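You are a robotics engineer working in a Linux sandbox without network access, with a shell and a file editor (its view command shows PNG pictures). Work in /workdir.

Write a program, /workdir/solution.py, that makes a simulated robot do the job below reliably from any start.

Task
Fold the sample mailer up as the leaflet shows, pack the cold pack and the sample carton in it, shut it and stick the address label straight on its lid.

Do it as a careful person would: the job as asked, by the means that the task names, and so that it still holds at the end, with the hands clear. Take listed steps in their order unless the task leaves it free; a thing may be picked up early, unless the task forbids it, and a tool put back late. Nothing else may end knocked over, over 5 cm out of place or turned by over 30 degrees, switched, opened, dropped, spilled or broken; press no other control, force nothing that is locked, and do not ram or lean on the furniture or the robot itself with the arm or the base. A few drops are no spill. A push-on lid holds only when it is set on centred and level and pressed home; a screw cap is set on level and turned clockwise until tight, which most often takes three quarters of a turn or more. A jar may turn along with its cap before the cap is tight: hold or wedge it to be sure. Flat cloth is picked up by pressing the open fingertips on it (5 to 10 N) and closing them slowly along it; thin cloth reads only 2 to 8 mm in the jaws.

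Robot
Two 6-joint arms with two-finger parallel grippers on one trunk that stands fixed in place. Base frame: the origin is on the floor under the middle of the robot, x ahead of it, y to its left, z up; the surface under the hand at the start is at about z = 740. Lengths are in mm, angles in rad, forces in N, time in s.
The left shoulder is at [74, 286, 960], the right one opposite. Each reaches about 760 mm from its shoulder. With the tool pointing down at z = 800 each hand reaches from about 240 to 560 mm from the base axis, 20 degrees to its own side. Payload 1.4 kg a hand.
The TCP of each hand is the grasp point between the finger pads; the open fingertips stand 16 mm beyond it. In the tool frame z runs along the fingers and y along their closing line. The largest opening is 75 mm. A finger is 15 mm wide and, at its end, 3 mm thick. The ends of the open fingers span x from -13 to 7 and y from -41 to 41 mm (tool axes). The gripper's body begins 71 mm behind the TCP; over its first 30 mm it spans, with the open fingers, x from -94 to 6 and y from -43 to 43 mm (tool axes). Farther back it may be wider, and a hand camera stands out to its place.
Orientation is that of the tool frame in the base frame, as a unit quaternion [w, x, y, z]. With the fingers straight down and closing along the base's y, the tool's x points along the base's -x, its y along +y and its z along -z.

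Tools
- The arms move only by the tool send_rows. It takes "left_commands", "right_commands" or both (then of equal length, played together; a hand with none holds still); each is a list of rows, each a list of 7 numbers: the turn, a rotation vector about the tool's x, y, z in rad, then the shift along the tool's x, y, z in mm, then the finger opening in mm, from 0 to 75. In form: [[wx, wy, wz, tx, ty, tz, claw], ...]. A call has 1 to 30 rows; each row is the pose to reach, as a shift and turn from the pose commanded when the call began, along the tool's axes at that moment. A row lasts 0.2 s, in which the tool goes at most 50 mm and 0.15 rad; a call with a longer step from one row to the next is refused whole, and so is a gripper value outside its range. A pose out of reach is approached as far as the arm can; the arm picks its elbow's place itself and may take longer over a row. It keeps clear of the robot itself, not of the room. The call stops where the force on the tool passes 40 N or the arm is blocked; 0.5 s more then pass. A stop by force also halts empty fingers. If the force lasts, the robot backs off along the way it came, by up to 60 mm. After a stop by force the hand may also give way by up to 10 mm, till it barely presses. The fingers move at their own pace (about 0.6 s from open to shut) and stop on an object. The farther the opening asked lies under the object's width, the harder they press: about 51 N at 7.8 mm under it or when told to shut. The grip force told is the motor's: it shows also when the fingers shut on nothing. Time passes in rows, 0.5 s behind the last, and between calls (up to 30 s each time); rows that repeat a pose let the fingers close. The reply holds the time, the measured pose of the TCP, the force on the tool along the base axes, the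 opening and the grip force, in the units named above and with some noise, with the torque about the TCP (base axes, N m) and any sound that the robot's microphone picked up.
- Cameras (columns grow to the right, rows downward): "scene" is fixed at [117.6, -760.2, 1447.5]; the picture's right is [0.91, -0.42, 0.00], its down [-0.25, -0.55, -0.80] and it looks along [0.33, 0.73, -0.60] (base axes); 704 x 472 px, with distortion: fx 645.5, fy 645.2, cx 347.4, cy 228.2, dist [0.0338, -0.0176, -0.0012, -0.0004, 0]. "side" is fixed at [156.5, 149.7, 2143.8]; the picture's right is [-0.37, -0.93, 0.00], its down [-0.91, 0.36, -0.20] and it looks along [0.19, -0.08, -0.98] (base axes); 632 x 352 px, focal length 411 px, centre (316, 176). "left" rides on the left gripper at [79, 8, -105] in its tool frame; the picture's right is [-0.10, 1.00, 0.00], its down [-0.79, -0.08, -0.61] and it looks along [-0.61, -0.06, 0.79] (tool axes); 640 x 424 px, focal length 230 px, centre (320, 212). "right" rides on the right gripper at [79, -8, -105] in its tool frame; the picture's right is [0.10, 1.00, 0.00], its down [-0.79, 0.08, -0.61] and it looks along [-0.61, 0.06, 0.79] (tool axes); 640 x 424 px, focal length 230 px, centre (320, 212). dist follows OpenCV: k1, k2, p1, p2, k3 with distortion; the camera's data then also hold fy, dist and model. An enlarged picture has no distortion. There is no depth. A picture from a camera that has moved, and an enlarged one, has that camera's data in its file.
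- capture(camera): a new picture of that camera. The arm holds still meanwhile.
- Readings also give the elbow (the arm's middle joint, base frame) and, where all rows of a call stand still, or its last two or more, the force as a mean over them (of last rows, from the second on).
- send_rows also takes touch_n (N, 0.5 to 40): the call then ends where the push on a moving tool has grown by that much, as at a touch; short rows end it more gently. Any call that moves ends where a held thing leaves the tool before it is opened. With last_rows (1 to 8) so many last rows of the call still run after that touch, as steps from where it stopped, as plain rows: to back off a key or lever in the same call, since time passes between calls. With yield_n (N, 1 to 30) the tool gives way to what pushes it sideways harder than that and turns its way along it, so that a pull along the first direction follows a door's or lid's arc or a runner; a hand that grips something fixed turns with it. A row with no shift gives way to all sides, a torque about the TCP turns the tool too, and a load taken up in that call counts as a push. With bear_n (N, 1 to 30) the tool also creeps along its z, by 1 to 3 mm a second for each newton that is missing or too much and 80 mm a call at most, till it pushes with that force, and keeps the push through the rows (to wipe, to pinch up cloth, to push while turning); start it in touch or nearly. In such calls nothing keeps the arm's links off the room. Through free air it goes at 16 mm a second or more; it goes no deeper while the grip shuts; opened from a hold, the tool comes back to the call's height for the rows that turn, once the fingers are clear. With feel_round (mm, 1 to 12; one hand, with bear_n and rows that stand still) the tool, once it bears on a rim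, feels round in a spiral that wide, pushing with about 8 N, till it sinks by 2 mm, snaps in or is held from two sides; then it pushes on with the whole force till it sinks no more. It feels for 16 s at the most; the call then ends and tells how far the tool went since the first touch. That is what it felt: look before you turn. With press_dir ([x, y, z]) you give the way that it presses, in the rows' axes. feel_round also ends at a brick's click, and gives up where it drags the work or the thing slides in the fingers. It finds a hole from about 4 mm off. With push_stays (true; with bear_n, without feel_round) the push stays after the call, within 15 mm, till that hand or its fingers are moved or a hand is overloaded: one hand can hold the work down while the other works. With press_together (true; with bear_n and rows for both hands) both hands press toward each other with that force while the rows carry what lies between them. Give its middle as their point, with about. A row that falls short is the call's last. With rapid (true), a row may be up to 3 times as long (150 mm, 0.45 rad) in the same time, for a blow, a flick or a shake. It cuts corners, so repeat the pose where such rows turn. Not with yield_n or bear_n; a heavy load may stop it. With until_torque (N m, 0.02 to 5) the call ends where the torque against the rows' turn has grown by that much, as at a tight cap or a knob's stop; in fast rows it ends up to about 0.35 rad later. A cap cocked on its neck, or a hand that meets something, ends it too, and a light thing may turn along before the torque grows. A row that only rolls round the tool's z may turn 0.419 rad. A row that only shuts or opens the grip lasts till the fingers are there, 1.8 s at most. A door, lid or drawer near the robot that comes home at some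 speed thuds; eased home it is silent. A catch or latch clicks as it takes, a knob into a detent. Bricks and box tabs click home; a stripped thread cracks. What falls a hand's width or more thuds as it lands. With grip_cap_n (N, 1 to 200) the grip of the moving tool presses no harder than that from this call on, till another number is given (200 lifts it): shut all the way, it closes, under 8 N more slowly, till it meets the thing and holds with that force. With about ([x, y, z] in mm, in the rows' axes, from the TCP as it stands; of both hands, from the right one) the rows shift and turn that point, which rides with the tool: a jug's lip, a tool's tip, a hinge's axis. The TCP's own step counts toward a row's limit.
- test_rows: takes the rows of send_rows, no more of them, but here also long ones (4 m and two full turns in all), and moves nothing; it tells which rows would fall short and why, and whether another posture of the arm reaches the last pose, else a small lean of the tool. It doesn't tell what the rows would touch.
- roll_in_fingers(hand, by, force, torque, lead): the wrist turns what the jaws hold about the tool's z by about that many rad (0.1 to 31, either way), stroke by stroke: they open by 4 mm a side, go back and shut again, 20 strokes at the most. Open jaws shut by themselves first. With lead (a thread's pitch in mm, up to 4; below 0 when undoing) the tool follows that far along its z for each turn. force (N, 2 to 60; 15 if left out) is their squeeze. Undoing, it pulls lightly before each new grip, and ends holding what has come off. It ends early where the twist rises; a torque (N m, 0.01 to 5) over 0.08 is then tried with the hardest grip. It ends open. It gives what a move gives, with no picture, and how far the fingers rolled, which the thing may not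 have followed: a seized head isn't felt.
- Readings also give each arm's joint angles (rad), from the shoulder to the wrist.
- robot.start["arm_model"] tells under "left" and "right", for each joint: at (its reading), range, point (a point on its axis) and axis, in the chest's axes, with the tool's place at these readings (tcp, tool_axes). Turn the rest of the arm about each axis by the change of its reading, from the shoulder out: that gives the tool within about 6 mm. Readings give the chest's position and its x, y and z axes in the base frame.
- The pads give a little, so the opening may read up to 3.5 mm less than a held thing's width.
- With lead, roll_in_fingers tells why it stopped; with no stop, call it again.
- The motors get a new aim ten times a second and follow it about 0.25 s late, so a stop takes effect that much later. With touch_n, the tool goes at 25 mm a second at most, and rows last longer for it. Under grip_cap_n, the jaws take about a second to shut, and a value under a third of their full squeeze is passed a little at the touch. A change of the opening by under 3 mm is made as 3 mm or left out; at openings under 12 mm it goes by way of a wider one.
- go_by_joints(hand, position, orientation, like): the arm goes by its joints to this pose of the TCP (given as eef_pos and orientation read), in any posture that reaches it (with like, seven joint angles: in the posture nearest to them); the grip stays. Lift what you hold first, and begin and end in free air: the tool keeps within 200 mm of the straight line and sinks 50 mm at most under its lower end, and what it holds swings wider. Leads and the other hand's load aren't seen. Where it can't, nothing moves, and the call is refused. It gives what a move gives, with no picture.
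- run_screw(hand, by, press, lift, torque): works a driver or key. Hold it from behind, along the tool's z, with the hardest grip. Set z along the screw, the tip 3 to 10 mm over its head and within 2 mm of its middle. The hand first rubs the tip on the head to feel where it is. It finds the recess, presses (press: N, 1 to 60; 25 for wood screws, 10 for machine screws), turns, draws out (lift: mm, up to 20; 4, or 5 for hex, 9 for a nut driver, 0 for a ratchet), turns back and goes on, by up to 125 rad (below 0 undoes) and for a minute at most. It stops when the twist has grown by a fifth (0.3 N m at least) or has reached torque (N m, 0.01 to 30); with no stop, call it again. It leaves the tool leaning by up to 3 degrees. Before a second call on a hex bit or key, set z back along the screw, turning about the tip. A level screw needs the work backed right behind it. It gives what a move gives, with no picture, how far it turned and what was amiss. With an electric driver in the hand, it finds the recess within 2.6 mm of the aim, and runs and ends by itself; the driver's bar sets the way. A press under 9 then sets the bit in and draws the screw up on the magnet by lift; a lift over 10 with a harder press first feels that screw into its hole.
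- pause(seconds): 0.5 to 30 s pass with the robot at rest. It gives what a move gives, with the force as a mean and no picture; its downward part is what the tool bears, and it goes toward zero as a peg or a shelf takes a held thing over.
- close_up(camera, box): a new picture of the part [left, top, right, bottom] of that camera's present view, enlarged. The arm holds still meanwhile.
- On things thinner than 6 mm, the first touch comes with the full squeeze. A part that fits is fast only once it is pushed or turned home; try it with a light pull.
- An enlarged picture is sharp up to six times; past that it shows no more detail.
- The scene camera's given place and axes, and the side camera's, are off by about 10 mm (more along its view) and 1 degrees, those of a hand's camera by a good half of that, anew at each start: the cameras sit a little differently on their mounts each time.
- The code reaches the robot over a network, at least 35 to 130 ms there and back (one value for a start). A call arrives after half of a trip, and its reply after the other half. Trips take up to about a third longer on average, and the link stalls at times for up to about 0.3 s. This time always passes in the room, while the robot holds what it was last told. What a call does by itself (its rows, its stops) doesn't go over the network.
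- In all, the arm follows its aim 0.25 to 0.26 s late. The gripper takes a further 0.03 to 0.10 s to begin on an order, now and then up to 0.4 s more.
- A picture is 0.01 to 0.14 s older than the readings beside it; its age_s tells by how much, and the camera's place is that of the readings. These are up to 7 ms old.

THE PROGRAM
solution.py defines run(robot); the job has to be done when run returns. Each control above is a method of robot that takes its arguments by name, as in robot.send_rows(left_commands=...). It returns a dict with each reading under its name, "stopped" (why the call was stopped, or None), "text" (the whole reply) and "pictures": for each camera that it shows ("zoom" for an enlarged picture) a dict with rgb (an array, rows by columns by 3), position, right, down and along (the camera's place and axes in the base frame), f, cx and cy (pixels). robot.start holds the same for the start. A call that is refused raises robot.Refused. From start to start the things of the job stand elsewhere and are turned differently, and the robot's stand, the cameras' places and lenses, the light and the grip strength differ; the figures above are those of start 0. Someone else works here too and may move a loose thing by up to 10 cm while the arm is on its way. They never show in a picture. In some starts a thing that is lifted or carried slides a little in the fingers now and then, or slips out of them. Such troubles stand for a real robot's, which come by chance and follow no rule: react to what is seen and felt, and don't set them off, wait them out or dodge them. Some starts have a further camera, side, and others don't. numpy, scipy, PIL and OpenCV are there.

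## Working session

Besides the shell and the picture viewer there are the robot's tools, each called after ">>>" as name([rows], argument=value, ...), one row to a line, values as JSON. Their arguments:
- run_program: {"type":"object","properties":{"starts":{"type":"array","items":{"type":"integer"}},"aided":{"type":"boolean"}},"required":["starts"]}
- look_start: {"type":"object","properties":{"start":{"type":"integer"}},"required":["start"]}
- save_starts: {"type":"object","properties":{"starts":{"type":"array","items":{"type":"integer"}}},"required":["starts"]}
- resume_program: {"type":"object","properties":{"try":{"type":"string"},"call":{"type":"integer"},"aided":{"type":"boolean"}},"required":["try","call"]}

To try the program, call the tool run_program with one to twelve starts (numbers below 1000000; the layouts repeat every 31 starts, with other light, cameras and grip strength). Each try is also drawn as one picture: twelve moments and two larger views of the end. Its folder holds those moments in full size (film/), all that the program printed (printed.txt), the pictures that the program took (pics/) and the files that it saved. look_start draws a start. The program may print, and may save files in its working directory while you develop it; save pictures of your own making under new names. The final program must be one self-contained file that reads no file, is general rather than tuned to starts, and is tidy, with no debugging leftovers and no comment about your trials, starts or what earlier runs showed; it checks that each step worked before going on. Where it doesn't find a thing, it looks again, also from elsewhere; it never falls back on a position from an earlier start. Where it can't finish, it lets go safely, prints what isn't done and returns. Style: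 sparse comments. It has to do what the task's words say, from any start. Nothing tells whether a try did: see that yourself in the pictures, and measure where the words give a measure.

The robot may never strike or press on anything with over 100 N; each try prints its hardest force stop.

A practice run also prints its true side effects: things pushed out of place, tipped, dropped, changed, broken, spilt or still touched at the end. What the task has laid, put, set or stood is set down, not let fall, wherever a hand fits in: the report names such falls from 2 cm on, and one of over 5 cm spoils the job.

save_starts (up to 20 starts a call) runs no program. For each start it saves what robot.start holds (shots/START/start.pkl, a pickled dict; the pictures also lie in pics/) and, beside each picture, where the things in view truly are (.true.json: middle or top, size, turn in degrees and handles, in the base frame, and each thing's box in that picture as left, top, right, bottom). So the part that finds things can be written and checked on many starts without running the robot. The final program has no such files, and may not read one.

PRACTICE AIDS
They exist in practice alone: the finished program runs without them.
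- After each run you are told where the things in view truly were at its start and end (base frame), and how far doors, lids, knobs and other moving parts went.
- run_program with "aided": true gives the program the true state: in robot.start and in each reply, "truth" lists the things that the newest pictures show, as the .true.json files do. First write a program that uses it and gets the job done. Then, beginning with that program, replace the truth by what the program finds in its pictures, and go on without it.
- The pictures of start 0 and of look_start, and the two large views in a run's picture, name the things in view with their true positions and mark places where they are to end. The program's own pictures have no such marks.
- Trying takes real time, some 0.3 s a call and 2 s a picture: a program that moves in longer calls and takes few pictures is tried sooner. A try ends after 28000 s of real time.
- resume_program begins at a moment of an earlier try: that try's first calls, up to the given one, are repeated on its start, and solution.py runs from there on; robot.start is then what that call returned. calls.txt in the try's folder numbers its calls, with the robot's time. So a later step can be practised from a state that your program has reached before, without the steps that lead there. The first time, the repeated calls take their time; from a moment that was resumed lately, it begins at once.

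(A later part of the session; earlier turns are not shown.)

```bash
cd /workdir && cat src/b_arm.py src/e_box.py src/f_way.py
```

```text
# ---------------------------------------------------------------- motion

FLEX = np.radians([0, 0.05, 0.1, 0.38, 0.6, 0])
LASH = np.radians([0.175, 0.11, 0.03, 0.095, 0.125, 0.12])


class Arm:
    """One arm: its calibration, and commands that lead the joints by their friction."""

    def __init__(self, hand):
        self.hand = hand
        self.offsets = np.zeros(6)
        self.base = np.eye(4)
        self.mount = camera_mount(hand)
        self.friction, self.trim = np.ones(6), np.zeros(6)
        self.bias = vec(0, -4, 2, 0, 0, 0) / 1000
        self.sense = np.zeros(6)
        self.claw, self.astray = 75.0, False
        self.q = self.aim = self.command = self.goal = None
        self.force = np.zeros(3)
        self.gap = 75.0

    def band(self, q):
        return self.friction * vec(7, 3 + 2.2 * abs(gravity(self.hand, q)[1]), 13, 15, 14.5, 15.5) / 1000 + self.trim

    def error(self, q, sense):
        return self.offsets + FLEX * gravity(self.hand, q) - LASH * sense

    def true(self, q=None):
        q = self.q if q is None else q
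        return self.base @ forward(self.hand, q + self.error(q, self.sense))

    def solids(self):
        """Boxes round the fingers, the gripper, its camera and the links."""
        q, half = self.q + self.error(self.q, self.sense), self.gap / 2
        T, frames = self.true(), [self.base @ F for F in links(self.hand, q)[0]]
        fingers = [solid(T, (back, s * (half - 1), -far), (8, s * (half + thick), -near)) for s in (-1, 1)
                   for back, thick, near, far in ((-18, 8, -1, 18), (-40, 14, 18, 42), (-80, 22, 42, 87))]
        return fingers + [
            solid(T, (-94, -52, -125), (6, 52, -80)), solid(T, (-80, -36, -230), (-8, 36, -125)),
            solid(T, (6, -22, -138), (96, 22, -108)), solid(frames[3], (230, -38, 220), (325, 38, 360)),
            solid(frames[2], (-20, -38, 240), (290, 38, 360)), solid(frames[1], (-25, -45, -40), (65, 45, 290))]

    def solve(self, T):
        q = posture(self.hand, inv(self.base) @ T)
        return q - self.error(q, 0)

    def lead(self, T, force):
        """The joint command that brings the tip to T and makes it push with the force."""
        q = self.solve(T)
        step = q + LASH * self.sense - self.aim
        self.sense = np.where(step * self.sense < -0.0015, -self.sense, np.where(self.sense == 0, np.sign(step), self.sense))
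        q = q + LASH * self.sense
        self.aim = np.where((q - self.aim) * self.sense > 0, q, self.aim)
        self.goal, self.force = T, force
        push = jacobian(self.hand, q) @ force / STIFFNESS
        return np.clip(q + self.band(q) * self.sense + self.bias + push, LOW + 0.005, HIGH - 0.005)

    def learn(self, travel):
        """Refines the friction of the joints that have just run freely."""
        lag = self.command - self.q
        wrong = lag - self.band(self.q) * self.sense - self.bias
        ran = (travel * self.sense > 0.02) & (abs(wrong) < 0.02)
        self.friction += np.where(ran, 0.15 * wrong * self.sense * self.friction / self.band(self.q), 0)
        self.bias += np.where(ran, 0.15 * wrong, 0)


class Rig:
    """Both arms and the cameras."""

    def __init__(self, robot):
        self.robot = robot
        self.arms = {hand: Arm(hand) for hand in HANDS}
        self.mounts = {name: np.eye(4) for name in robot.start["pictures"] if name not in HANDS}
        self.gains = {name: grey_gains(picture["rgb"]) for name, picture in robot.start["pictures"].items()}
        self.heard = ""
        self.take(robot.start)
        for hand, arm in self.arms.items():
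            arm.aim = arm.command = arm.q
            arm.goal = arm.true()
        self.lenses = {name: View(picture, name, self) for name, picture in robot.start["pictures"].items()}

    def take(self, reply):
        self.reply = reply
        self.heard += "".join(row for row in reply["text"].splitlines() if row.startswith("heard"))
        for hand, arm in self.arms.items():
            arm.q = np.delete(reply[hand + "_joint angles"], 2)
            arm.gap = reply[hand + "_finger_gap"]

    def tip(self, hand):
        return self.arms[hand].true()

    def shortfall(self, hand):
        """The force that would still be needed to bring the tip to its goal."""
        arm = self.arms[hand]
        J = jacobian(hand, arm.q)
        give = 1000 * J.T @ (J / STIFFNESS[:, None])
        return np.linalg.solve(give + 1.5 * np.eye(3), (arm.goal - arm.true())[:3, 3])

    def jump(self, hand, T):
        """Goes by the joints; this also tells the commanded pose anew."""
        arm = self.arms[hand]
        q = arm.solve(T)
        tcp = forward(hand, q) @ inv(TIP)
        self.take(self.robot.go_by_joints(
            hand=hand, position=tcp[:3, 3].tolist(), like=np.insert(q, 2, 0).tolist(),
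            orientation=np.roll(Rotation.from_matrix(tcp[:3, :3]).as_quat(), 1).tolist()))
        arm.command, arm.aim, arm.goal, arm.force = q, arm.q, T, np.zeros(3)
        arm.sense, arm.astray = np.sign(q - arm.q), False

    def send(self, commands, **options):
        """Plays joint commands, each with an opening, as rows of both hands together."""
        count = max(len(c) for c in commands.values())
        last = {hand: (self.arms[hand].command, self.arms[hand].claw) for hand in commands}
        steps = []
        for i in range(count):
            now = {hand: c[min(i, len(c) - 1)] for hand, c in commands.items()}
            spans = [apart(forward(h, last[h][0]) @ inv(TIP), forward(h, now[h][0]) @ inv(TIP)) for h in now]
            n = int(max(max(d / 46, a / 0.138) for d, a in spans)) + 1
            for k in range(1, n + 1):
                steps.append({h: (last[h][0] + (now[h][0] - last[h][0]) * k / n, now[h][1]) for h in now})
            last = now
        for i in range(0, len(steps), 30):
            chunk, rows = steps[i:i + 30], {}
            for hand in commands:
                origin = TIP @ inv(forward(hand, self.arms[hand].command))
                moves = [(origin @ forward(hand, s[hand][0]) @ inv(TIP), s[hand][1]) for s in chunk]
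                rows[hand + "_commands"] = [[*rotvec(D[:3, :3]).tolist(), *D[:3, 3].tolist(), float(c)] for D, c in moves]
            self.take(self.robot.send_rows(**rows, **options))
            for hand in commands:
                self.arms[hand].command, self.arms[hand].claw = chunk[-1][hand]
            if self.reply["stopped"]:
                return self.recover(steps[i:])
            short = [self.arms[hand] for hand in commands if f"{hand} hand out of reach" in self.reply["text"]]
            for arm in short:
                arm.command, arm.aim, arm.goal, arm.astray = arm.q + arm.band(arm.q) * arm.sense + arm.bias, arm.q, arm.true(), True
            if short:
                return False
        return True

    def recover(self, steps):
        """After a stop both arms are told where they are. The steps go on if only a thing has left the fingers."""
        slip = re.search(r"row (\d+).*left the tool", self.reply["stopped"])
        rest = steps[min(int(slip[1]), len(steps) - 1):] if slip else [{}]
        commands = {hand: [step.get(hand, (arm.command, arm.claw)) for step in rest] for hand, arm in self.arms.items()}
        for hand, arm in self.arms.items():
            arm.command, arm.astray = arm.q, True
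            if not slip and hand in steps[0]:
                arm.aim, arm.goal = arm.q, arm.true()
        return bool(slip) and self.send(commands)

    def follow(self, hand, legs, free=False, brace=None, **options):
        """Moves the hand through legs made by to(); the hand named as brace pushes back."""
        arm, rows, pushes = self.arms[hand], [], []
        arm.aim, claw = arm.q if free else arm.aim, arm.claw
        for T, step, force, opening, hold in legs:
            T = arm.goal if T is None else T
            claw, begin = claw if opening is None else opening, arm.force
            poses = line(arm.goal, T, step, min(0.11, 0.02 + 0.006 * step)) if step else swing(hand, arm.goal, T)
            poses = poses if len(poses) > 1 or np.linalg.norm(force - begin) < 4 else poses * 2
            for i, P in enumerate(poses):
                rows.append((arm.lead(P, begin + (force - begin) * (i + 1) / len(poses)), claw))
                pushes.append(arm.force)
            rows += rows[-1:] * hold
            pushes += pushes[-1:] * hold
        commands = {hand: rows}
        if brace:
            holder = self.arms[brace]
            commands[brace] = [(holder.lead(holder.goal, vec(*(-0.55 * push[:2]), holder.force[2])), holder.claw) for push in pushes]
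        done = self.send(commands, **options)
        if done and free:
            arm.learn(rows[-1][0] - rows[max(0, len(rows) - 4)][0])
        return done

    def settle(self, hand, within=1.0):
        """Takes out what is left of the error in free air, with each joint's friction as it shows right here."""
        arm = self.arms[hand]
        for _ in range(3):
            if np.linalg.norm(arm.true()[:3, 3] - arm.goal[:3, 3]) < within:
                break
            band = arm.band(arm.q) - arm.trim
            arm.trim = np.clip((arm.command - arm.q - arm.bias) * arm.sense - band, -0.45 * band, 0.6 * band)
            arm.aim = arm.q
            self.send({hand: [(arm.lead(arm.goal, arm.force), arm.claw)] * 2})

    def wait(self, seconds):
        self.take(self.robot.pause(seconds=seconds))

    def look(self, camera):
        return View(self.robot.capture(camera=camera)["pictures"][camera], camera, self)

    def zoom(self, camera, points):
        """An enlarged picture that takes in the points, or None where the camera does not face them."""
        lens = self.lenses[camera]
        place = self.tip(camera) @ self.arms[camera].mount if camera in HANDS else self.mounts[camera] @ lens.told
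        X = tf(inv(place), points)
        uv, size = lens.pixels(X), vec(*lens.size)
        if np.mean((X[:, 2] > 20) & lens.inside(uv)) < 0.2:
            return None
        low, high = np.clip(uv.min(0), 0, size), np.clip(uv.max(0), 0, size)
        half = size * np.clip(((high - low) / size).max(), 0.2, 1) / 2
        middle = np.clip((low + high) / 2, half, size - half)
        box = np.r_[middle - half, middle + half].round().astype(int).tolist()
        return View(self.robot.close_up(camera=camera, box=box)["pictures"]["zoom"], camera, self)


def to(T=None, step=30, force=(0, 0, 0), claw=None, hold=0):
    """A leg of a path: its end, mm a row (0: by the joints), the push at its end, the opening, rows of rest."""
    return T, step, vec(*force), claw, hold



# ---------------------------------------------------------------- the mailer

def mirrored(points, s):
    return np.array([(s * x, y) for x, y in points], float)


def whole(half):
    return np.array(half + [(-x, y) for x, y in half[::-1]], float)


EAR = [(85, 62), (136, 62), (140.4, 65.8), (140.4, 103.5), (115.1, 117.4), (85, 119.4)]
WING = [(76.7, 123.5), (86, 125.3), (94, 128.7), (104, 135.7), (114.2, 146.2), (123.8, 159.3), (131.8, 172.4),
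        (131.8, 210.2), (76.7, 230)]
INNER = [(158.1, -56), (220.1, -52.8), (220.1, 52.8), (158.1, 56)]

# Each panel: its parent, a point of its crease, the way from the crease into it, its outline. All as they lie flat.
PANELS = {
    "floor": (None, (0, 0), (1, 0), rectangle(-88.2, 88.2, -59, 59)),
    "front": ("floor", (0, -59), (0, -1), whole([(86.3, -59), (86.3, -121.3)] + HALF[4:0:-1])),
    "back": ("floor", (0, 59), (0, 1), rectangle(-86.3, 86.3, 59, 122.2)),
    "lid": ("back", (0, 122.2), (0, 1), rectangle(-78, 78, 122.2, 236.8)),
    "tuck": ("lid", (0, 236.8), (0, 1), whole([(73, 236.8)] + HALF[-5:])),
}
for hand_name, sign in (("left", -1), ("right", 1)):
    PANELS.update({
        hand_name + " front ear": ("front", (85 * sign, 0), (sign, 0), mirrored(EAR, sign) * (1, -1)),
        hand_name + " back ear": ("back", (85 * sign, 0), (sign, 0), mirrored(EAR, sign)),
        hand_name + " outer": ("floor", (88.2 * sign, 0), (sign, 0), mirrored(rectangle(88.2, 151.4, -60.3, 60.3), sign)),
        hand_name + " top": (hand_name + " outer", (151.4 * sign, 0), (sign, 0), mirrored(rectangle(151.4, 158.1, -56, 56), sign)),
        hand_name + " inner": (hand_name + " top", (158.1 * sign, 0), (sign, 0), mirrored(INNER, sign)),
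        hand_name + " wing": ("lid", (76.7 * sign, 0), (sign, 0), mirrored(WING, sign)),
    })


def frame(panel, angles):
    """Where a panel's flat coordinates go, in the mailer's frame, with the creases at these angles."""
    parent, (x, y), (dx, dy), _ = PANELS[panel]
    if parent is None:
        return np.eye(4)
    R, P = rot(np.radians(angles.get(panel, 0)) * vec(dy, -dx, 0)), vec(x, y, CARD / 2)
    return frame(parent, angles) @ pose(R, P - R @ P)


def spot(panel, angles, x, y, z=CARD / 2):
    return tf(frame(panel, angles), (x, y, z))


def tool(point, heading=90.0, tilt=0.0, roll=0.0, lean=0.0):
    """A tip pose in the mailer's frame, for the left hand.

    The fingers tilt so that they point toward heading, and lean to its left. With no roll the jaws close across that
    heading and the camera is underneath; roll turns the hand counterclockwise as seen from above.
    """
    return pose(rz(heading) @ ry(-tilt) @ rx(lean) @ rz(roll) @ DOWN, point)


def for_hand(hand, T):
    """The left hand's pose, or its mirror image for the right hand."""
    return T if hand == "left" else np.diag([-1.0, 1, 1, 1]) @ T @ np.diag([1.0, -1, 1, 1])


@functools.cache
def hull(gap, depth=0):
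    """Points on the hand, in the tip frame, from that far behind the tip on."""
    points = [(x, s * (gap / 2 + thick), -d) for d in range(depth, 88, 8) for s in (-1, 1) for thick in (0, 3 + 0.2 * d)
              for x in np.linspace(7, -7 - d, 2 + d // 18)]
    points += [(x, y, z) for x in np.linspace(-94, 6, 5) for y in np.linspace(-52, 52, 5) for z in (-87, -117)]
    points += [(35 * np.cos(a) - 44, 35 * np.sin(a), z) for a in np.arange(8) * np.pi / 4 for z in range(-130, -231, -25)]
    points += [(x, 0, -125) for x in (20, 40)] + [(79 + x, y, z - 121) for x in (-16, 16) for y in (-20, 20) for z in (-16, 12)]
    return np.array(points, float)


# ---------------------------------------------------------------- ways through free air

def solid(T, low, high):
    """A box between two corners in the frame T: the inverse of its middle's pose, and its half sizes."""
    low, high = vec(*low), vec(*high)
    return inv(T @ shift(*(low + high) / 2)), abs(high - low) / 2


BEAM = solid(np.eye(4), (-75, -436, 805), (170, 436, 865))
TRUNK = [(BEAM[0], BEAM[1] + 11)] + [solid(shift(*shoulder(hand)), (-62, -62, -100), (62, 62, 50)) for hand in HANDS]
TABLETOP = solid(np.eye(4), (0, -900, 600), (1200, 900, TABLE))


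def mailer_solids(M, angles):
    return [solid(M @ frame(name, angles), (*outline.min(0), 0), (*outline.max(0), CARD)) for name, (*_, outline) in PANELS.items()]


def body(hand, q, points):
    """Points of the tip frame, and some on the wrist and forearm, in the base frame."""
    frames = links(hand, q)[0]
    wrist = [(x, y, z) for x in (230, 325) for y in (-38, 38) for z in (220, 290, 360)]
    forearm = [(x, y, z) for x in range(50, 250, 45) for y in (-35, 35) for z in (290, 360)]
    return np.vstack([tf(frames[-1] @ pose(DOWN, (221, 0, 67.7)), points), tf(frames[3], wrist), tf(frames[2], forearm)])


def distances(points, solids):
    """For each cloud of points, its least distance from the boxes, negative inside."""
    least = np.full(points.shape[:-2], np.inf)
    for F, half in solids:
        d = abs(tf(F, points)) - half
        least = np.minimum(least, (np.linalg.norm(np.maximum(d, 0), axis=-1) + np.minimum(d.max(-1), 0)).min(-1))
    return least


def ease(hand, poses, solids, points):
    """1 where the joints, the arm and these points of the hand have ample room in all poses, under 0 where they have none."""
    joints = (min(margin(hand, T) for T in poses) - 0.05) / 0.3
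    if joints < 0:
        return joints
    return min(1, joints, distances(np.array([body(hand, inverse(hand, T), points) for T in poses]), solids).min() / 25)


def cheapest_way(hand, A, B, vias, clearance):
    """The postures on the best way from A over the vias to B, and what its tight spots cost."""
    nodes = np.array([posture(hand, A), posture(hand, B)] + [inverse(hand, T) for T in vias if margin(hand, T) > 0.08])
    room = clearance(nodes)
    kept = np.r_[0, 1, 2 + np.flatnonzero(room[2:] > min(20, room[:2].min() + 5))]
    nodes, room = nodes[kept], np.minimum(room[kept], 28)
    tips = np.array([forward(hand, q)[:3, 3] for q in nodes])
    length = np.maximum(np.linalg.norm(tips - tips[:, None], axis=-1), 250 * abs(nodes - nodes[:, None]).max(-1)) + 30
    tight = np.full(length.shape, np.nan)

    def tightness(i, j):
        count = int(length[i, j] / 18) + 2
        for s in np.linspace(0, 1, count)[count // 2 % 4::4], np.linspace(0, 1, count):
            wanted = np.minimum(28, 0.15 * length[i, j] * np.minimum(s, 1 - s) + np.where(s < 0.5, room[i], room[j]) - 3)
            total = 3 * count * np.mean(np.maximum(0, wanted - clearance(nodes[i] + np.outer(s, nodes[j] - nodes[i]))) ** 2)
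            if total > 4000:
                break
        return total

    while True:
        before = dijkstra(length + np.nan_to_num(tight), indices=0, return_predecessors=True)[1]
        way = [1]
        while way[0] != 0:
            way.insert(0, before[way[0]])
        fresh = [(i, j) for i, j in zip(way, way[1:]) if np.isnan(tight[i, j])]
        if not fresh:
            return nodes[way[1:]], tight[way[:-1], way[1:]].sum()
        i, j = fresh[0]
        tight[i, j] = tight[j, i] = tightness(i, j)


def plan_way(hand, A, B, solids, gap, load=None):
    """Poses to swing through from A to B that leave room to the solids, B the last."""
    points = hull(gap) if load is None else np.vstack([hull(gap), load])
    rng, nodes = np.random.default_rng(1), []
    near = [park(hand)] + [shift(dx, 0, dz) @ backed(T, back) for T in (A, B) for dx, dz, back in (
        (0, 0, 40), (0, 0, 90), (0, 40, 0), (0, 100, 0), (0, 180, 0), (-70, 40, 0), (0, 60, 60))]
    for count, spread in ((60, 80), (90, 120)):
        vias = [shift(*rng.normal((-20, 60 * SIDE[hand], 70), spread)) @ between(A, B, rng.uniform()) for _ in range(count)]
        nodes, tight = cheapest_way(hand, A, B, near + vias + [forward(hand, q) for q in nodes[:-1]],
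                                    lambda postures: distances(np.array([body(hand, q, points) for q in postures]), solids))
        if tight < 500:
            break
    return [forward(hand, q) for q in nodes]
```

```bash
cd /workdir && cat dev/lg.sh; cat dev/harness.py; dev/lg.sh 097_start13 fold_flaps | sed -E 's/ dq.*//' | head -150
```

```text
#!/bin/bash
# lg.sh RUN [from-pattern] [m]   (m: with moves)
f=/workdir/runs/$1/log.txt
sed -n "/${2:-=====}/,\$p" $f | grep -v -E '^\s+(File|~|\^)|^    [a-zA-Z~^]|^!! look|^Traceback' | { [ -z "$3" ] && grep -v -E '^   m[0-9]' || cat; } | sed -E 's/ (LFE|LBE|RFE|RBE|LO|RO|LT|LI|RT|RI|FW|BW)(8[7-9]|9[0-3])\b//g; s/  +/ /g; s/\[ /[/g; s/ le ri sc si//; s/ [0-9.]+s$//; s/ \| off$//' | cut -c1-170

# ---- development harness
from scipy.optimize import least_squares
import pickle,base64,zlib,time,sys,io,traceback
np.set_printoptions(precision=1,suppress=True,linewidth=200)
T0=time.time();_print=print;LOGF=open('log.txt','w');NOTES=[]
def print(*a): _print(*a,file=LOGF,flush=True)
def flag(*a): print('!!',*a);NOTES.append('[%d] '%ROBOT.n+' '.join(map(str,a)))
class Counted:
    def __init__(s,robot,n=0): s._r=robot;s.n=n;s.start=robot.start;s.Refused=robot.Refused;s.truth={};s.last={};s.pics=0
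    def shot(s,tag):
        s.n+=1;r=s._r.capture(camera='scene');cv2.imwrite(f'{tag}{s.n:03d}.jpg',r['pictures']['scene']['rgb'][:,:,::-1],[1,92])
    def __getattr__(s,k):
        def f(**a):
            s.n+=1;r=getattr(s._r,k)(**a)
            if k in('capture','close_up'):
                s.pics+=1;s.last={t['name'].replace('sample mailer ',''):t for t in r.get('truth') or []};s.truth.update(s.last);RECENT.update(s.last)
            elif k!='pause': RECENT.clear()
            if r.get('stopped'):
                flag('stop in',stack(),str(r['stopped'])[:110]);s.shot('stop')
            x=[l for l in r['text'].split('\n') if not l.startswith(('left_','right_','chest','t:','left joints','right joints','stopped','stops so far','heard: nothing')) and 'f, cx and cy' not in l and l]
            if x and k in('send_rows','pause','go_by_joints'):
                print('  [%d]'%s.n,stack(1),str(x)[:260],r.get('heard',''))
                if 'reach' in str(x) or 'leant' in str(x): NOTES.append('[%d] %s %s'%(s.n,stack(1),str(x).replace('out of reach, approached as far as the arm can','')[:130]))
            return r
        return f
RECENT={}
def stack(n=2):
    f=sys._getframe();L=[]
    while f:
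        if f.f_code.co_name not in('stack','f','follow','do','hold','approach','let_go','carry','travel','lift_off','sweep','repeated','<genexpr>','send','logged','look','fit_mailer','g','sighting','sight_near'): L.append(f.f_code.co_name)
        f=f.f_back
    return '<'.join(L[:n])
class Pk(pickle.Pickler):
    def persistent_id(s,o):
        if isinstance(o,Counted): return 'robot'
        if isinstance(o,type) and o.__name__ in globals() and globals()[o.__name__] is o: return 'cls:'+o.__name__
def checkpoint(name,b):
    with open(f'ck_{name}.pkl','wb') as f: Pk(f).dump((ROBOT.n,name,b))
    print('CK',name,'call',ROBOT.n,'pics',ROBOT.pics,'%.0fs'%(time.time()-T0))
LONG={'front wall':'front','back wall':'back','lid':'lid','tuck flap':'tuck'}
for _h in HANDS: LONG.update({_h+' front ear':_h+' front ear',_h+' back ear':_h+' back ear',_h+' outer wall':_h+' outer',_h+' wall top':_h+' top',_h+' inner wall':_h+' inner',_h+' lid wing':_h+' wing'})
def short(c): return {'front':'FW','back':'BW','lid':'LID','tuck':'TK'}.get(c) or ''.join(w[0].upper() for w in c.split())
def true_state(t):
    A={LONG[k]:v['now'] for k,v in t.items() if k in LONG};m=t.get('sample mailer')
    if m is None: return None,A
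    P=[vec(0,0,0)];Q=[vec(*m['centre'])]
    for k,v in t.items():
        p=LONG.get(k,'')
        if p.endswith('outer'): P.append(vec(PANELS[p][1][0],0,0));Q.append(v['pivot'])
        if p in('front','back'): P.append(vec(0,PANELS[p][1][1],0));Q.append(v['pivot'])
        if p.endswith('inner') and p.replace('inner','outer') in A and p.replace('inner','top') in A: P.append(spot(p,A,PANELS[p][1][0],0));Q.append(v['pivot'])
    P,Q=np.array(P,float),np.array(Q,float)
    x=least_squares(lambda x:np.r_[(tf(flat(*x),P)-Q)[:,:2].ravel(),wrap(x[2]-m['yaw'])],[*m['centre'][:2],m['yaw']]).x
    return flat(*x),A
def fmt(T): return '(%.0f %.0f %.1f)'%(*T[:2,3],yaw_of(T))
def fmt1(T): return '(%.1f %.1f %.1f)'%(*T[:2,3],yaw_of(T))
def angs(A): return ' '.join(f'{short(c)}{A[c]:.0f}' for c in CREASES if c in A and abs(A[c])>1.5)
def wh(b,h,tag=''): print(' ',tag,h,'goal',b.goal(h)[:3,3],'is',b.tip(h)[:3,3],'F',b.axes(h).T@b.rig.reply[h+'_wrist_force'],'gap',b.rig.arms[h].gap)
def snap(b,tag='',cam='scene',room=60):
    v=b.rig.zoom(cam,np.vstack([mailer_points(b.M,b.angles)+d for d in room*np.vstack([np.eye(3),-np.eye(3)[:2]])]))
    if v: cv2.imwrite(f's{ROBOT.n:03d}_{tag}.jpg',v.rgb[:,:,::-1],[1,92])
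    M,A=true_state(RECENT);print('  snap',tag,ROBOT.n,fmt1(inv(b.M)@b.off@M) if M is not None else '',angs(A))
def logged(step,args):
    b=args[0]
    if isinstance(b,Rehearsal): return step(*args)
    name=step.__name__+''.join('_'+a.split()[0] for a in args[1:] if isinstance(a,str))
    if 'hold' not in name: print('>',name,ROBOT.n)
    try: ok=step(*args)
    except Miss as e: flag('miss',name,e);raise
    if not ok: flag('failed',name,'gaps',b.gap('left'),b.gap('right'),angs(b.angles))
    return ok
_fit=fit_mailer
def fit_mailer(views,M0,A0,loose,far=False):
    t=time.time();M,A,share=_fit(views,M0,A0,loose,far);TM,TA=true_state(RECENT);b=BENCH
    if TM is not None: TM=b.off@TM
    if 'keep' in FLAGS:
        V=[dict(v.__dict__,rgb=cv2.imencode('.png',v.rgb)[1]) for v in views];pickle.dump((V,M0,A0,loose,far,TM,TA,stack(),M,A,share),open(f'look{ROBOT.n:03d}.pkl','wb'))
    bad={c:A[c]-TA[c] for c in TA if abs(A[c]-TA[c])>(5 if c in loose or c in('front','back','lid') else 12)};D=inv(TM)@M if TM is not None else np.eye(4)
    print('  look',ROBOT.n,stack(1),''.join(v.name[:2]+' ' for v in views)+'share %.2f'%share,'moved',fmt1(inv(M0)@M),'err',fmt1(D) if TM is not None else '?','|',angs(TA or A),'| off',' '.join(f'{short(c)}{d:+.0f}' for c,d in bad.items()),'%.1fs'%(time.time()-t))
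    if bad or np.linalg.norm(D[:2,3])>3.5 or abs(yaw_of(D))>2 or share<=.52:
        if 'quiet' not in FLAGS: flag('look',stack(1),'%.2f'%share,fmt1(D),' '.join(f'{short(c)}{d:+.0f}' for c,d in bad.items()))
    if 'truth' in FLAGS: return M if TM is None else TM,{**A0,**TA},1
    return M,A,share
_calibrate=calibrate
def calibrate(b,count):
    ok=_calibrate(b,count);M=true_state(RECENT)[0]
    if ok and M is not None: b.off=b.M@inv(M)
    print('calibrated',ok,fmt(b.M),'vs true',fmt1(inv(M)@b.M) if M is not None else '');return ok
_sighting=sighting
def sighting(view,name,near=None):
    T=_sighting(view,name,near);t=ROBOT.last.get(name)
    if view.name in HANDS and stack(1)!='<listcomp>':
        o='  sight %d %s %s '%(ROBOT.n,stack(1),name)+(fmt(T) if T is not None else 'none')
        if t:
            X=BENCH.off@flat(*t['centre'][:2],t['yaw']);o+=' true %s z%.0f tilt %s'%(fmt(X),t['centre'][2],t.get('tilt'))
        print(o)
    return T
def traced(name,after=None):
    f=globals()[name]
    def g(b,*a):
        if isinstance(b,Rehearsal): return f(b,*a)
        print('>',name,ROBOT.n,*[x for x in a if isinstance(x,(str,int))]);r=f(b,*a)
        if after: print('  ',after(b,*a))
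        return r
    globals()[name]=g
traced('push_blank',lambda b:'%s true %s'%(fmt(b.M),ROBOT.last.get('sample mailer',{}).get('centre')))
traced('slide',lambda b,n,m:'%s by %s now %s'%(n,m[:2,3],fmt(b.things[n])))
for _n in('fold_flap','release_flap','peel_label','turn_mailer','seat_tabs','put_down'): traced(_n,lambda b,*a:'gaps %s %s'%(b.gap('left'),b.gap('right')))
def run(robot):
    global ROBOT,BENCH
    ROBOT=Counted(robot);k0=0
    if STATE:
        class U(pickle.Unpickler):
            def persistent_load(s,p): return ROBOT if p=='robot' else globals()[p[4:]]
        ROBOT.n,k0,b=U(io.BytesIO(zlib.decompress(base64.b64decode(STATE)))).load()
    else: b=Bench(ROBOT);b.off=np.eye(4)
    BENCH=b;end='done';b.__dict__.setdefault('fetching',False)
    if STATE and 'under' not in b.room.__dict__: note(b,LABEL,b.things[LABEL])
    for a in b.rig.arms.values(): a.__dict__.setdefault('trim',np.zeros(6))
    try:
        if 'experiment' in globals(): return experiment(b)
        for k,(name,step) in enumerate(STEPS):
            if k0<=k<int(FLAGS.get('stop',99)):
                print('=====',k,name);step(b)
                for v in b.rig.lenses.values(): v.rgb=None
                if k==0: print('leaflet',fmt(b.room.blocks['leaflet'].place@shift(-150,0,0)),'edge',fmt(b.room.edge))
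                if k==1: print('sites',*map(fmt,b.sites))
                checkpoint(k+1,b)
        if 'stop' not in FLAGS: withdraw(b)
    except Exception as e:
        end='ENDED in %d %s: %r'%(k if 'k' in locals() else -1,name if 'k' in locals() else '',e);print(traceback.format_exc())
        if not isinstance(e,Trouble): end+=traceback.format_exc()[-500:]
        else:
            snap(b,'end')
            try: withdraw(b)
            except Exception as e2: end+=' withdraw: %r'%e2
    finally:
        print(end);_print('\n'.join(NOTES[-12:]));_print(end,'calls',ROBOT.n,'pics',ROBOT.pics,'%.0fs'%(time.time()-T0))
_do=Bench.do
def do(b,hand,legs,*a,**k):
    r=_do(b,hand,legs,*a,**k)
    if not isinstance(b,Rehearsal) and any(x and x in FLAGS.get('trace','').split(',') for x in stack(3).split('<')):
        n=ROBOT.n;v=b.rig.zoom(FLAGS.get('cam','scene'),np.vstack([mailer_points(b.M,b.angles)+d for d in 20*np.vstack([np.eye(3),-np.eye(3)[:2]])]))
        if v: cv2.imwrite(f't{n:03d}.jpg',v.rgb[:,:,::-1],[1,92])
        M,A=true_state(RECENT);arm=b.rig.arms[hand]
        print('   %d %s'%(n,hand[0]),b.goal(hand)[:3,3].round().astype(int),'lag',(b.goal(hand)-b.tip(hand))[:3,3].round().astype(int),'F',b.axes(hand).T@arm.force,'g%.0f'%arm.gap,fmt(inv(b.M)@b.off@M) if M is not None else '',angs(A))
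    return r
Bench.do=do
_follow=Rig.follow
def follow(rig,hand,legs,*a,**k):
    r=_follow(rig,hand,legs,*a,**k);b=BENCH;arm=rig.arms[hand]
    if b.M is not None:
        g=b.goal(hand);t=b.tip(hand);q=arm.command;m=np.minimum(q-LOW,HIGH-q)
        print('   m%d %s %s'%(ROBOT.n,stack(1),hand[0]),g[:3,3].round().astype(int),'lag',(g-t)[:3,3].round().astype(int),'F',(b.axes(hand).T@arm.force).round().astype(int),'g%.0f'%arm.gap,'dq',(1000*(q-arm.q)).round().astype(int),'J%d:%.2f'%(m.argmin()+1,m.min()) if m.min()<.1 else '')
        if 'lab' in FLAGS and any(x in stack(4) for x in('lay_label','peel_label')) and ROBOT.n>0 and not k.get('free'):
            v=rig.zoom('scene',tf(b.M,[(-100,-80,60),(100,80,100),(100,-80,60),(-100,80,100)]));t=ROBOT.last.get(LABEL)
            if v: cv2.imwrite(f'l{ROBOT.n:03d}.jpg',v.rgb[:,:,::-1],[1,92])
            if t: X=inv(b.M)@b.off@flat(*t['centre'][:2],t['yaw'],t['centre'][2]);print('  label',ROBOT.n,X[:3,3],'%.1f'%yaw_of(X),'tilt',t.get('tilt'))
    return r
Rig.follow=follow
_settle=Rig.settle
def settle(rig,hand,*a):
    n=ROBOT.n;arm=rig.arms[hand];e=(arm.goal-arm.true())[:3,3];_settle(rig,hand,*a);print('   m%d settle %d'%(ROBOT.n,ROBOT.n-n),e,(arm.goal-arm.true())[:3,3])
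Rig.settle=settle
> fold_flaps 568
 look 573 lies_still share 0.81 moved (0.2 -0.2 -0.7) err (0.3 0.5 -0.1) |
 look 580 hold_lid share 0.78 moved (-1.1 0.7 -0.4) err (0.8 0.3 -0.5) |
> fold_flap 580 left tuck
 gaps 48.5 2.3
> release_flap 584 left tuck
 gaps 74.6 2.2
 look 590 fold_flaps share 0.81 moved (-6.6 -3.5 1.0) err (-0.5 -0.2 -0.2) | TK71
> fold_flap 590 left left wing
 gaps 22.7 2.2
 look 599 fold_flaps share 0.78 moved (2.1 2.7 -1.1) err (0.8 0.4 -0.1) | TK71 LW149
> fold_flap 599 right right wing
 gaps 22.8 22.7
 look 607 fold_flaps share 0.73 moved (-8.8 -16.5 -16.4) err (0.4 -0.1 -0.5) | TK70 LW160 RW3 | off RW+153
> release_flap 607 left left wing
 gaps 74.8 22.7
> release_flap 609 right right wing
 gaps 74.8 75.0
 look 617 fold_flaps share 0.80 moved (12.0 -21.5 -23.7) err (0.2 0.2 -0.0) | LID2 TK70 LW95 RW3
!! failed fold_flaps gaps 59.8 60.0 LID4 TK68 LW93 RW2
> fold_flaps 617
> take_front_right 617
 look 623 lies_still share 0.85 moved (-0.2 -0.2 -0.1) err (0.1 0.1 -0.2) | LID2 TK70 RW3
 look 633 shove share 0.83 moved (1.7 -3.5 -1.0) err (0.4 -0.5 -0.2) | TK70 LW95
 look 640 pull_to_site share 0.89 moved (0.0 0.6 0.0) err (0.4 0.3 -0.2) | TK70 LW95 RW3
 look 646 lies_still share 0.84 moved (-0.0 -0.4 0.0) err (0.2 -0.2 -0.2) | TK70 RW3
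 look 653 hold_lid share 0.82 moved (-0.7 2.0 -0.2) err (0.1 0.1 -0.2) | LID3 TK70 LW95 RW3
> fold_flap 653 left left wing
 gaps 22.9 2.2
 look 662 fold_flaps share 0.80 moved (-0.2 1.3 -0.4) err (0.7 -0.6 -0.4) | TK70 LW151 RW2
> fold_flap 662 right right wing
 gaps 23.0 23.3
 look 670 fold_flaps share 0.77 moved (-6.1 -17.0 -15.3) err (0.4 0.3 -0.4) | LID2 TK69 LW160 RW7 | off RW+149
> release_flap 670 left left wing
 gaps 75.0 23.3
> release_flap 671 right right wing
 gaps 75.0 75.0
 look 679 fold_flaps share 0.88 moved (8.7 -22.1 -23.2) err (-0.1 1.0 -0.4) | LID2 TK69 LW96 RW7
!! failed fold_flaps gaps 60.0 60.0 LID3 TK67 LW94 RW6
> fold_flaps 679
> take_front_right 679
 look 685 lies_still share 0.83 moved (-0.4 -0.5 -0.0) err (-0.2 0.4 -0.3) | LID2 TK69 RW7
 look 695 shove share 0.82 moved (1.0 -3.0 -0.9) err (0.1 -0.3 -0.4) | TK69 LW96 RW7
 look 702 pull_to_site share 0.88 moved (0.2 0.3 -0.1) err (0.3 -0.1 -0.3) | TK69 LW96 RW7
 look 708 lies_still share 0.83 moved (0.3 -0.3 0.1) err (0.6 -0.0 -0.1) | TK69 RW7
 look 715 hold_lid share 0.82 moved (-0.8 1.1 -0.1) err (0.2 0.2 -0.0) | LID2 TK69 LW96 RW4
> fold_flap 715 left left wing
 gaps 23.2 2.2
 look 724 fold_flaps share 0.82 moved (-0.2 1.3 -0.4) err (1.0 -0.5 -0.1) | TK69 LW150 RW4
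> fold_flap 724 right right wing
 gaps 23.2 23.2
 look 732 fold_flaps share 0.71 moved (-7.0 -15.8 -15.1) err (1.4 0.2 -0.0) | TK68 LW161 RW10 | off RW+146
> release_flap 732 left left wing
 gaps 75.0 23.2
> release_flap 733 right right wing
 gaps 75.0 75.0
 look 741 fold_flaps share 0.87 moved (9.3 -21.6 -23.4) err (0.1 1.1 -0.3) | LID2 TK68 LW96 RW9
!! failed fold_flaps gaps 60.0 60.0 LID3 TK66 LW94 RW8
<run_path>.Trouble: the lid's flaps do not stay in

 snap end 742 (-0.0 -1.1 0.3) LID2 TK68 LW96 RW9
ENDED in 7 folding the lid's flaps: Trouble("the lid's flaps do not stay in")
```

```bash
cd /workdir && dev/lg.sh 097_start13 "fold_flaps 568" m | sed -E 's/ dq.*//' | head -60; cat dev/pc.py; diff tmp/src_094/k_shut.py src/k_shut.py | head -80
```

```text
> fold_flaps 568
 m569 hold_lid r [-151 61 154] lag [1 0 2] F [0 0 0] g40
 look 573 lies_still share 0.81 moved (0.2 -0.2 -0.7) err (0.3 0.5 -0.1) |
 m574 hold_lid r [-62 60 122] lag [4 1 -1] F [0 0 0] g40
 m575 hold_lid r [-62 60 122] lag [0 -1 0] F [0 0 0] g2
 m576 lookout l [-101 -7 215] lag [2 0 0] F [0 0 0] g60
 look 580 hold_lid share 0.78 moved (-1.1 0.7 -0.4) err (0.8 0.3 -0.5) |
> fold_flap 580 left tuck
 m581 fold_flap l [-105 109 237] lag [-1 0 1] F [0 0 0] g75
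 m582 fold_flap l [-63 125 215] lag [1 0 -2] F [0 0 0] g75
 m583 fold_flap l [-50 48 163] lag [-1 -9 -3] F [0 2 -5] g52
 m584 fold_flap l [-50 49 159] lag [-1 -6 -2] F [0 2 -5] g48
 gaps 48.5 2.3
> release_flap 584 left tuck
 m585 release_flap l [-109 58 237] lag [1 -4 -3] F [0 0 0] g75
 gaps 74.6 2.2
 m586 lookout l [-101 -7 215] lag [-4 0 -2] F [0 0 0] g60
 look 590 fold_flaps share 0.81 moved (-6.6 -3.5 1.0) err (-0.5 -0.2 -0.2) | TK71
> fold_flap 590 left left wing
 m591 fold_flap l [-169 104 133] lag [3 -1 4] F [0 0 0] g75
 m592 fold_flap l [-125 120 116] lag [1 4 1] F [0 0 0] g75
 m593 fold_flap l [-48 53 117] lag [3 -3 -1] F [0 0 0] g38
 m594 fold_flap l [-43 54 116] lag [6 1 5] F [0 0 -1] g23
 gaps 22.7 2.2
 m595 fold_flaps r [-160 62 154] lag [-2 -2 0] F [0 0 0] g40
 look 599 fold_flaps share 0.78 moved (2.1 2.7 -1.1) err (0.8 0.4 -0.1) | TK71 LW149
> fold_flap 599 right right wing
 m600 fold_flap r [-169 104 133] lag [-2 2 3] F [0 0 0] g75
 m601 fold_flap r [-125 120 116] lag [1 0 -1] F [0 0 0] g75
 m602 fold_flap r [-48 53 117] lag [-1 -4 -2] F [0 0 0] g38
 m603 fold_flap r [-43 54 116] lag [3 1 8] F [0 0 -1] g23
 gaps 22.8 22.7
 look 607 fold_flaps share 0.73 moved (-8.8 -16.5 -16.4) err (0.4 -0.1 -0.5) | TK70 LW160 RW3 | off RW+153
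> release_flap 607 left left wing
 m609 release_flap l [-158 52 135] lag [37 -48 26] F [0 0 0] g75
 gaps 74.8 22.7
> release_flap 609 right right wing
 m611 release_flap r [-158 52 135] lag [-1 3 0] F [0 0 0] g75
 gaps 74.8 75.0
 m612 lookout l [-91 -33 215] lag [1 -1 -4] F [0 0 0] g60
 m613 lookout r [-101 -7 215] lag [-1 1 -1] F [0 0 0] g60
 look 617 fold_flaps share 0.80 moved (12.0 -21.5 -23.7) err (0.2 0.2 -0.0) | LID2 TK70 LW95 RW3
!! failed fold_flaps gaps 59.8 60.0 LID4 TK68 LW93 RW2
> fold_flaps 617
> take_front_right 617
 m618 take_front l [-155 -331 200] lag [-1 1 0] F [0 0 0] g60
 m619 take_front r [-83 -59 90] lag [5 2 5] F [0 0 0] g38
 look 623 lies_still share 0.85 moved (-0.2 -0.2 -0.1) err (0.1 0.1 -0.2) | LID2 TK70 RW3
 m624 take_front r [-42 -59 33] lag [0 5 1] F [0 0 0] g38
 m625 take_front r [-42 -59 33] lag [0 4 1] F [0 0 -4] g2
 m626 take_front r [-42 -59 33] lag [0 5 2] F [0 0 -6] g2
 m627 shove r [-56 14 36] lag [0 -1 1] F [0 0 0] g2
 m627 settle 0 [-1.2 0.5 1.1] [-1.2 0.5 1.1]
 m628 shove r [-42 -64 31] lag [0 0 0] F [0 0 -6] g2
 m629 lookout l [-101 -7 215] lag [-3 -3 -1] F [0 0 0] g60
 look 633 shove share 0.83 moved (1.7 -3.5 -1.0) err (0.4 -0.5 -0.2) | TK70 LW95
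 m634 pull_to_site r [-42 -59 33] lag [1 -1 1] F [0 0 -3] g2
 m635 pull_to_site r [-86 -59 94] lag [-3 0 0] F [0 0 0] g38
 m636 lookout r [-91 -32 215] lag [-2 0 0] F [0 0 0] g60
 look 640 pull_to_site share 0.89 moved (0.0 0.6 0.0) err (0.4 0.3 -0.2) | TK70 LW95 RW3
import sys,glob,subprocess
# pc.py run cols scale gamma calls... -> tmp/m.png
run='/workdir/runs/'+sys.argv[1]
def table(run):
    calls=[int(l.split()[0]) for l in open(run+'/calls.txt') if l.split() and l.split()[-1] in('capture','close_up')]
    pics=[p for p in sorted(glob.glob(run+'/pics/*.png'),key=lambda p:int(p.split('/')[-1].split('_')[0])) if '/000_' not in p]
    return dict(zip(calls[-len(pics):],pics)),len(calls),len(pics)
if __name__=='__main__':
    T,a,b=table(run);F=[T[int(c)] for c in sys.argv[5:]];print(a,b,F)
    subprocess.run(['python','/workdir/dev/mont.py','/workdir/tmp/m.png',*sys.argv[2:5],*F])
27c27
< FLAP_STAGES = (0, 20, 40, 60, 70, 80, 90, 102, 115, 128, 140, 156)
---
> FLAP_STAGES = (0, 20, 40, 60, 70, 80, 90, 102, 115, 128, 140)
31,32c31,32
<     """Bends a flap toward the lid and keeps both between the fingers; a wing is pressed flat."""
<     end = 122 if crease == "tuck" else 172
---
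>     """Bends a flap toward the lid and keeps both between the fingers."""
>     end = 122 if crease == "tuck" else 156
37c37
<     b.do(hand, [to(T, 5, push, claw if crease == "tuck" else 0, hold=4)])
---
>     b.do(hand, [to(T, 5, push - UP, claw, hold=4)])
73,74c73
< @insisting("the lid does not shut")
< def shut_lid(b):
---
> def lower_lid(b):
92c91
<     b.hold("right", tool((-86, -25, 66), 0, 45, 90), 12)
---
>     b.hold("right", tool((-84, -25, 66), 0, 62, 90), 12)
101a101,104
>     if b.gap("left") > 42:
>         b.do("left", [to(over[0], 6, claw=75), to(backed(over[0], 70), 12)], grip_cap_n=200)
>         b.lift_off("right")
>         return
105,111c108,123
<     b.do("left", [on_lid(angle, radius, b.gap("left") + 8, 2.2, lean - 8), on_lid(angle + 1, radius, 52, 2.6, 12), on_lid(angle + 3, radius, 70, 3, 4)], braced=True, grip_cap_n=200)
<     b.do("left", [on_lid(83, radius, 75, 5, 2), on_lid(90, radius, 75, 6), to(force=-10 * UP, hold=2)], braced=True)
<     b.angles.update({"lid": 88, "tuck": 90, "left wing": 90, "right wing": 90})
<     for hand in HANDS:
<         b.lift_off(hand)
<     b.lookout("right")
<     b.hold("left", tool((-22, -42, 66), 0, 14), 22)
---
>     b.do("left", [on_lid(angle, radius, b.gap("left") + 8, 2.2, lean - 8), on_lid(angle + 1, radius, 52, 2.6, 12),
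>                   on_lid(angle + 3, radius, 70, 3, 4), on_lid(80, radius, 75, 4, 2)], braced=True, grip_cap_n=200)
>     b.lift_off("right")
>     b.do("left", [on_lid(90, radius, 75, 6), to(force=-10 * UP, hold=2)])
>     b.lift_off("left")
>     b.angles.update({"lid": 88, "tuck": 90})
> 
> 
> @insisting("the lid does not shut", 5)
> def shut_lid(b):
>     if b.angles["lid"] < 68:
>         lower_lid(b)
>         b.look(HANDS, "lid", "tuck")
>     if b.angles["lid"] < 68:
>         return False
>     home = b.hold("left", tool((-10, -42, 66), 0, 14), 16) > -1.5
113,114c125,127
<     b.look(HANDS, "lid")
<     return b.angles["lid"] > 85
---
>     b.angles.update({"lid": 91 if home else 82, "tuck": 89})
>     b.look(HANDS)
>     return home
```

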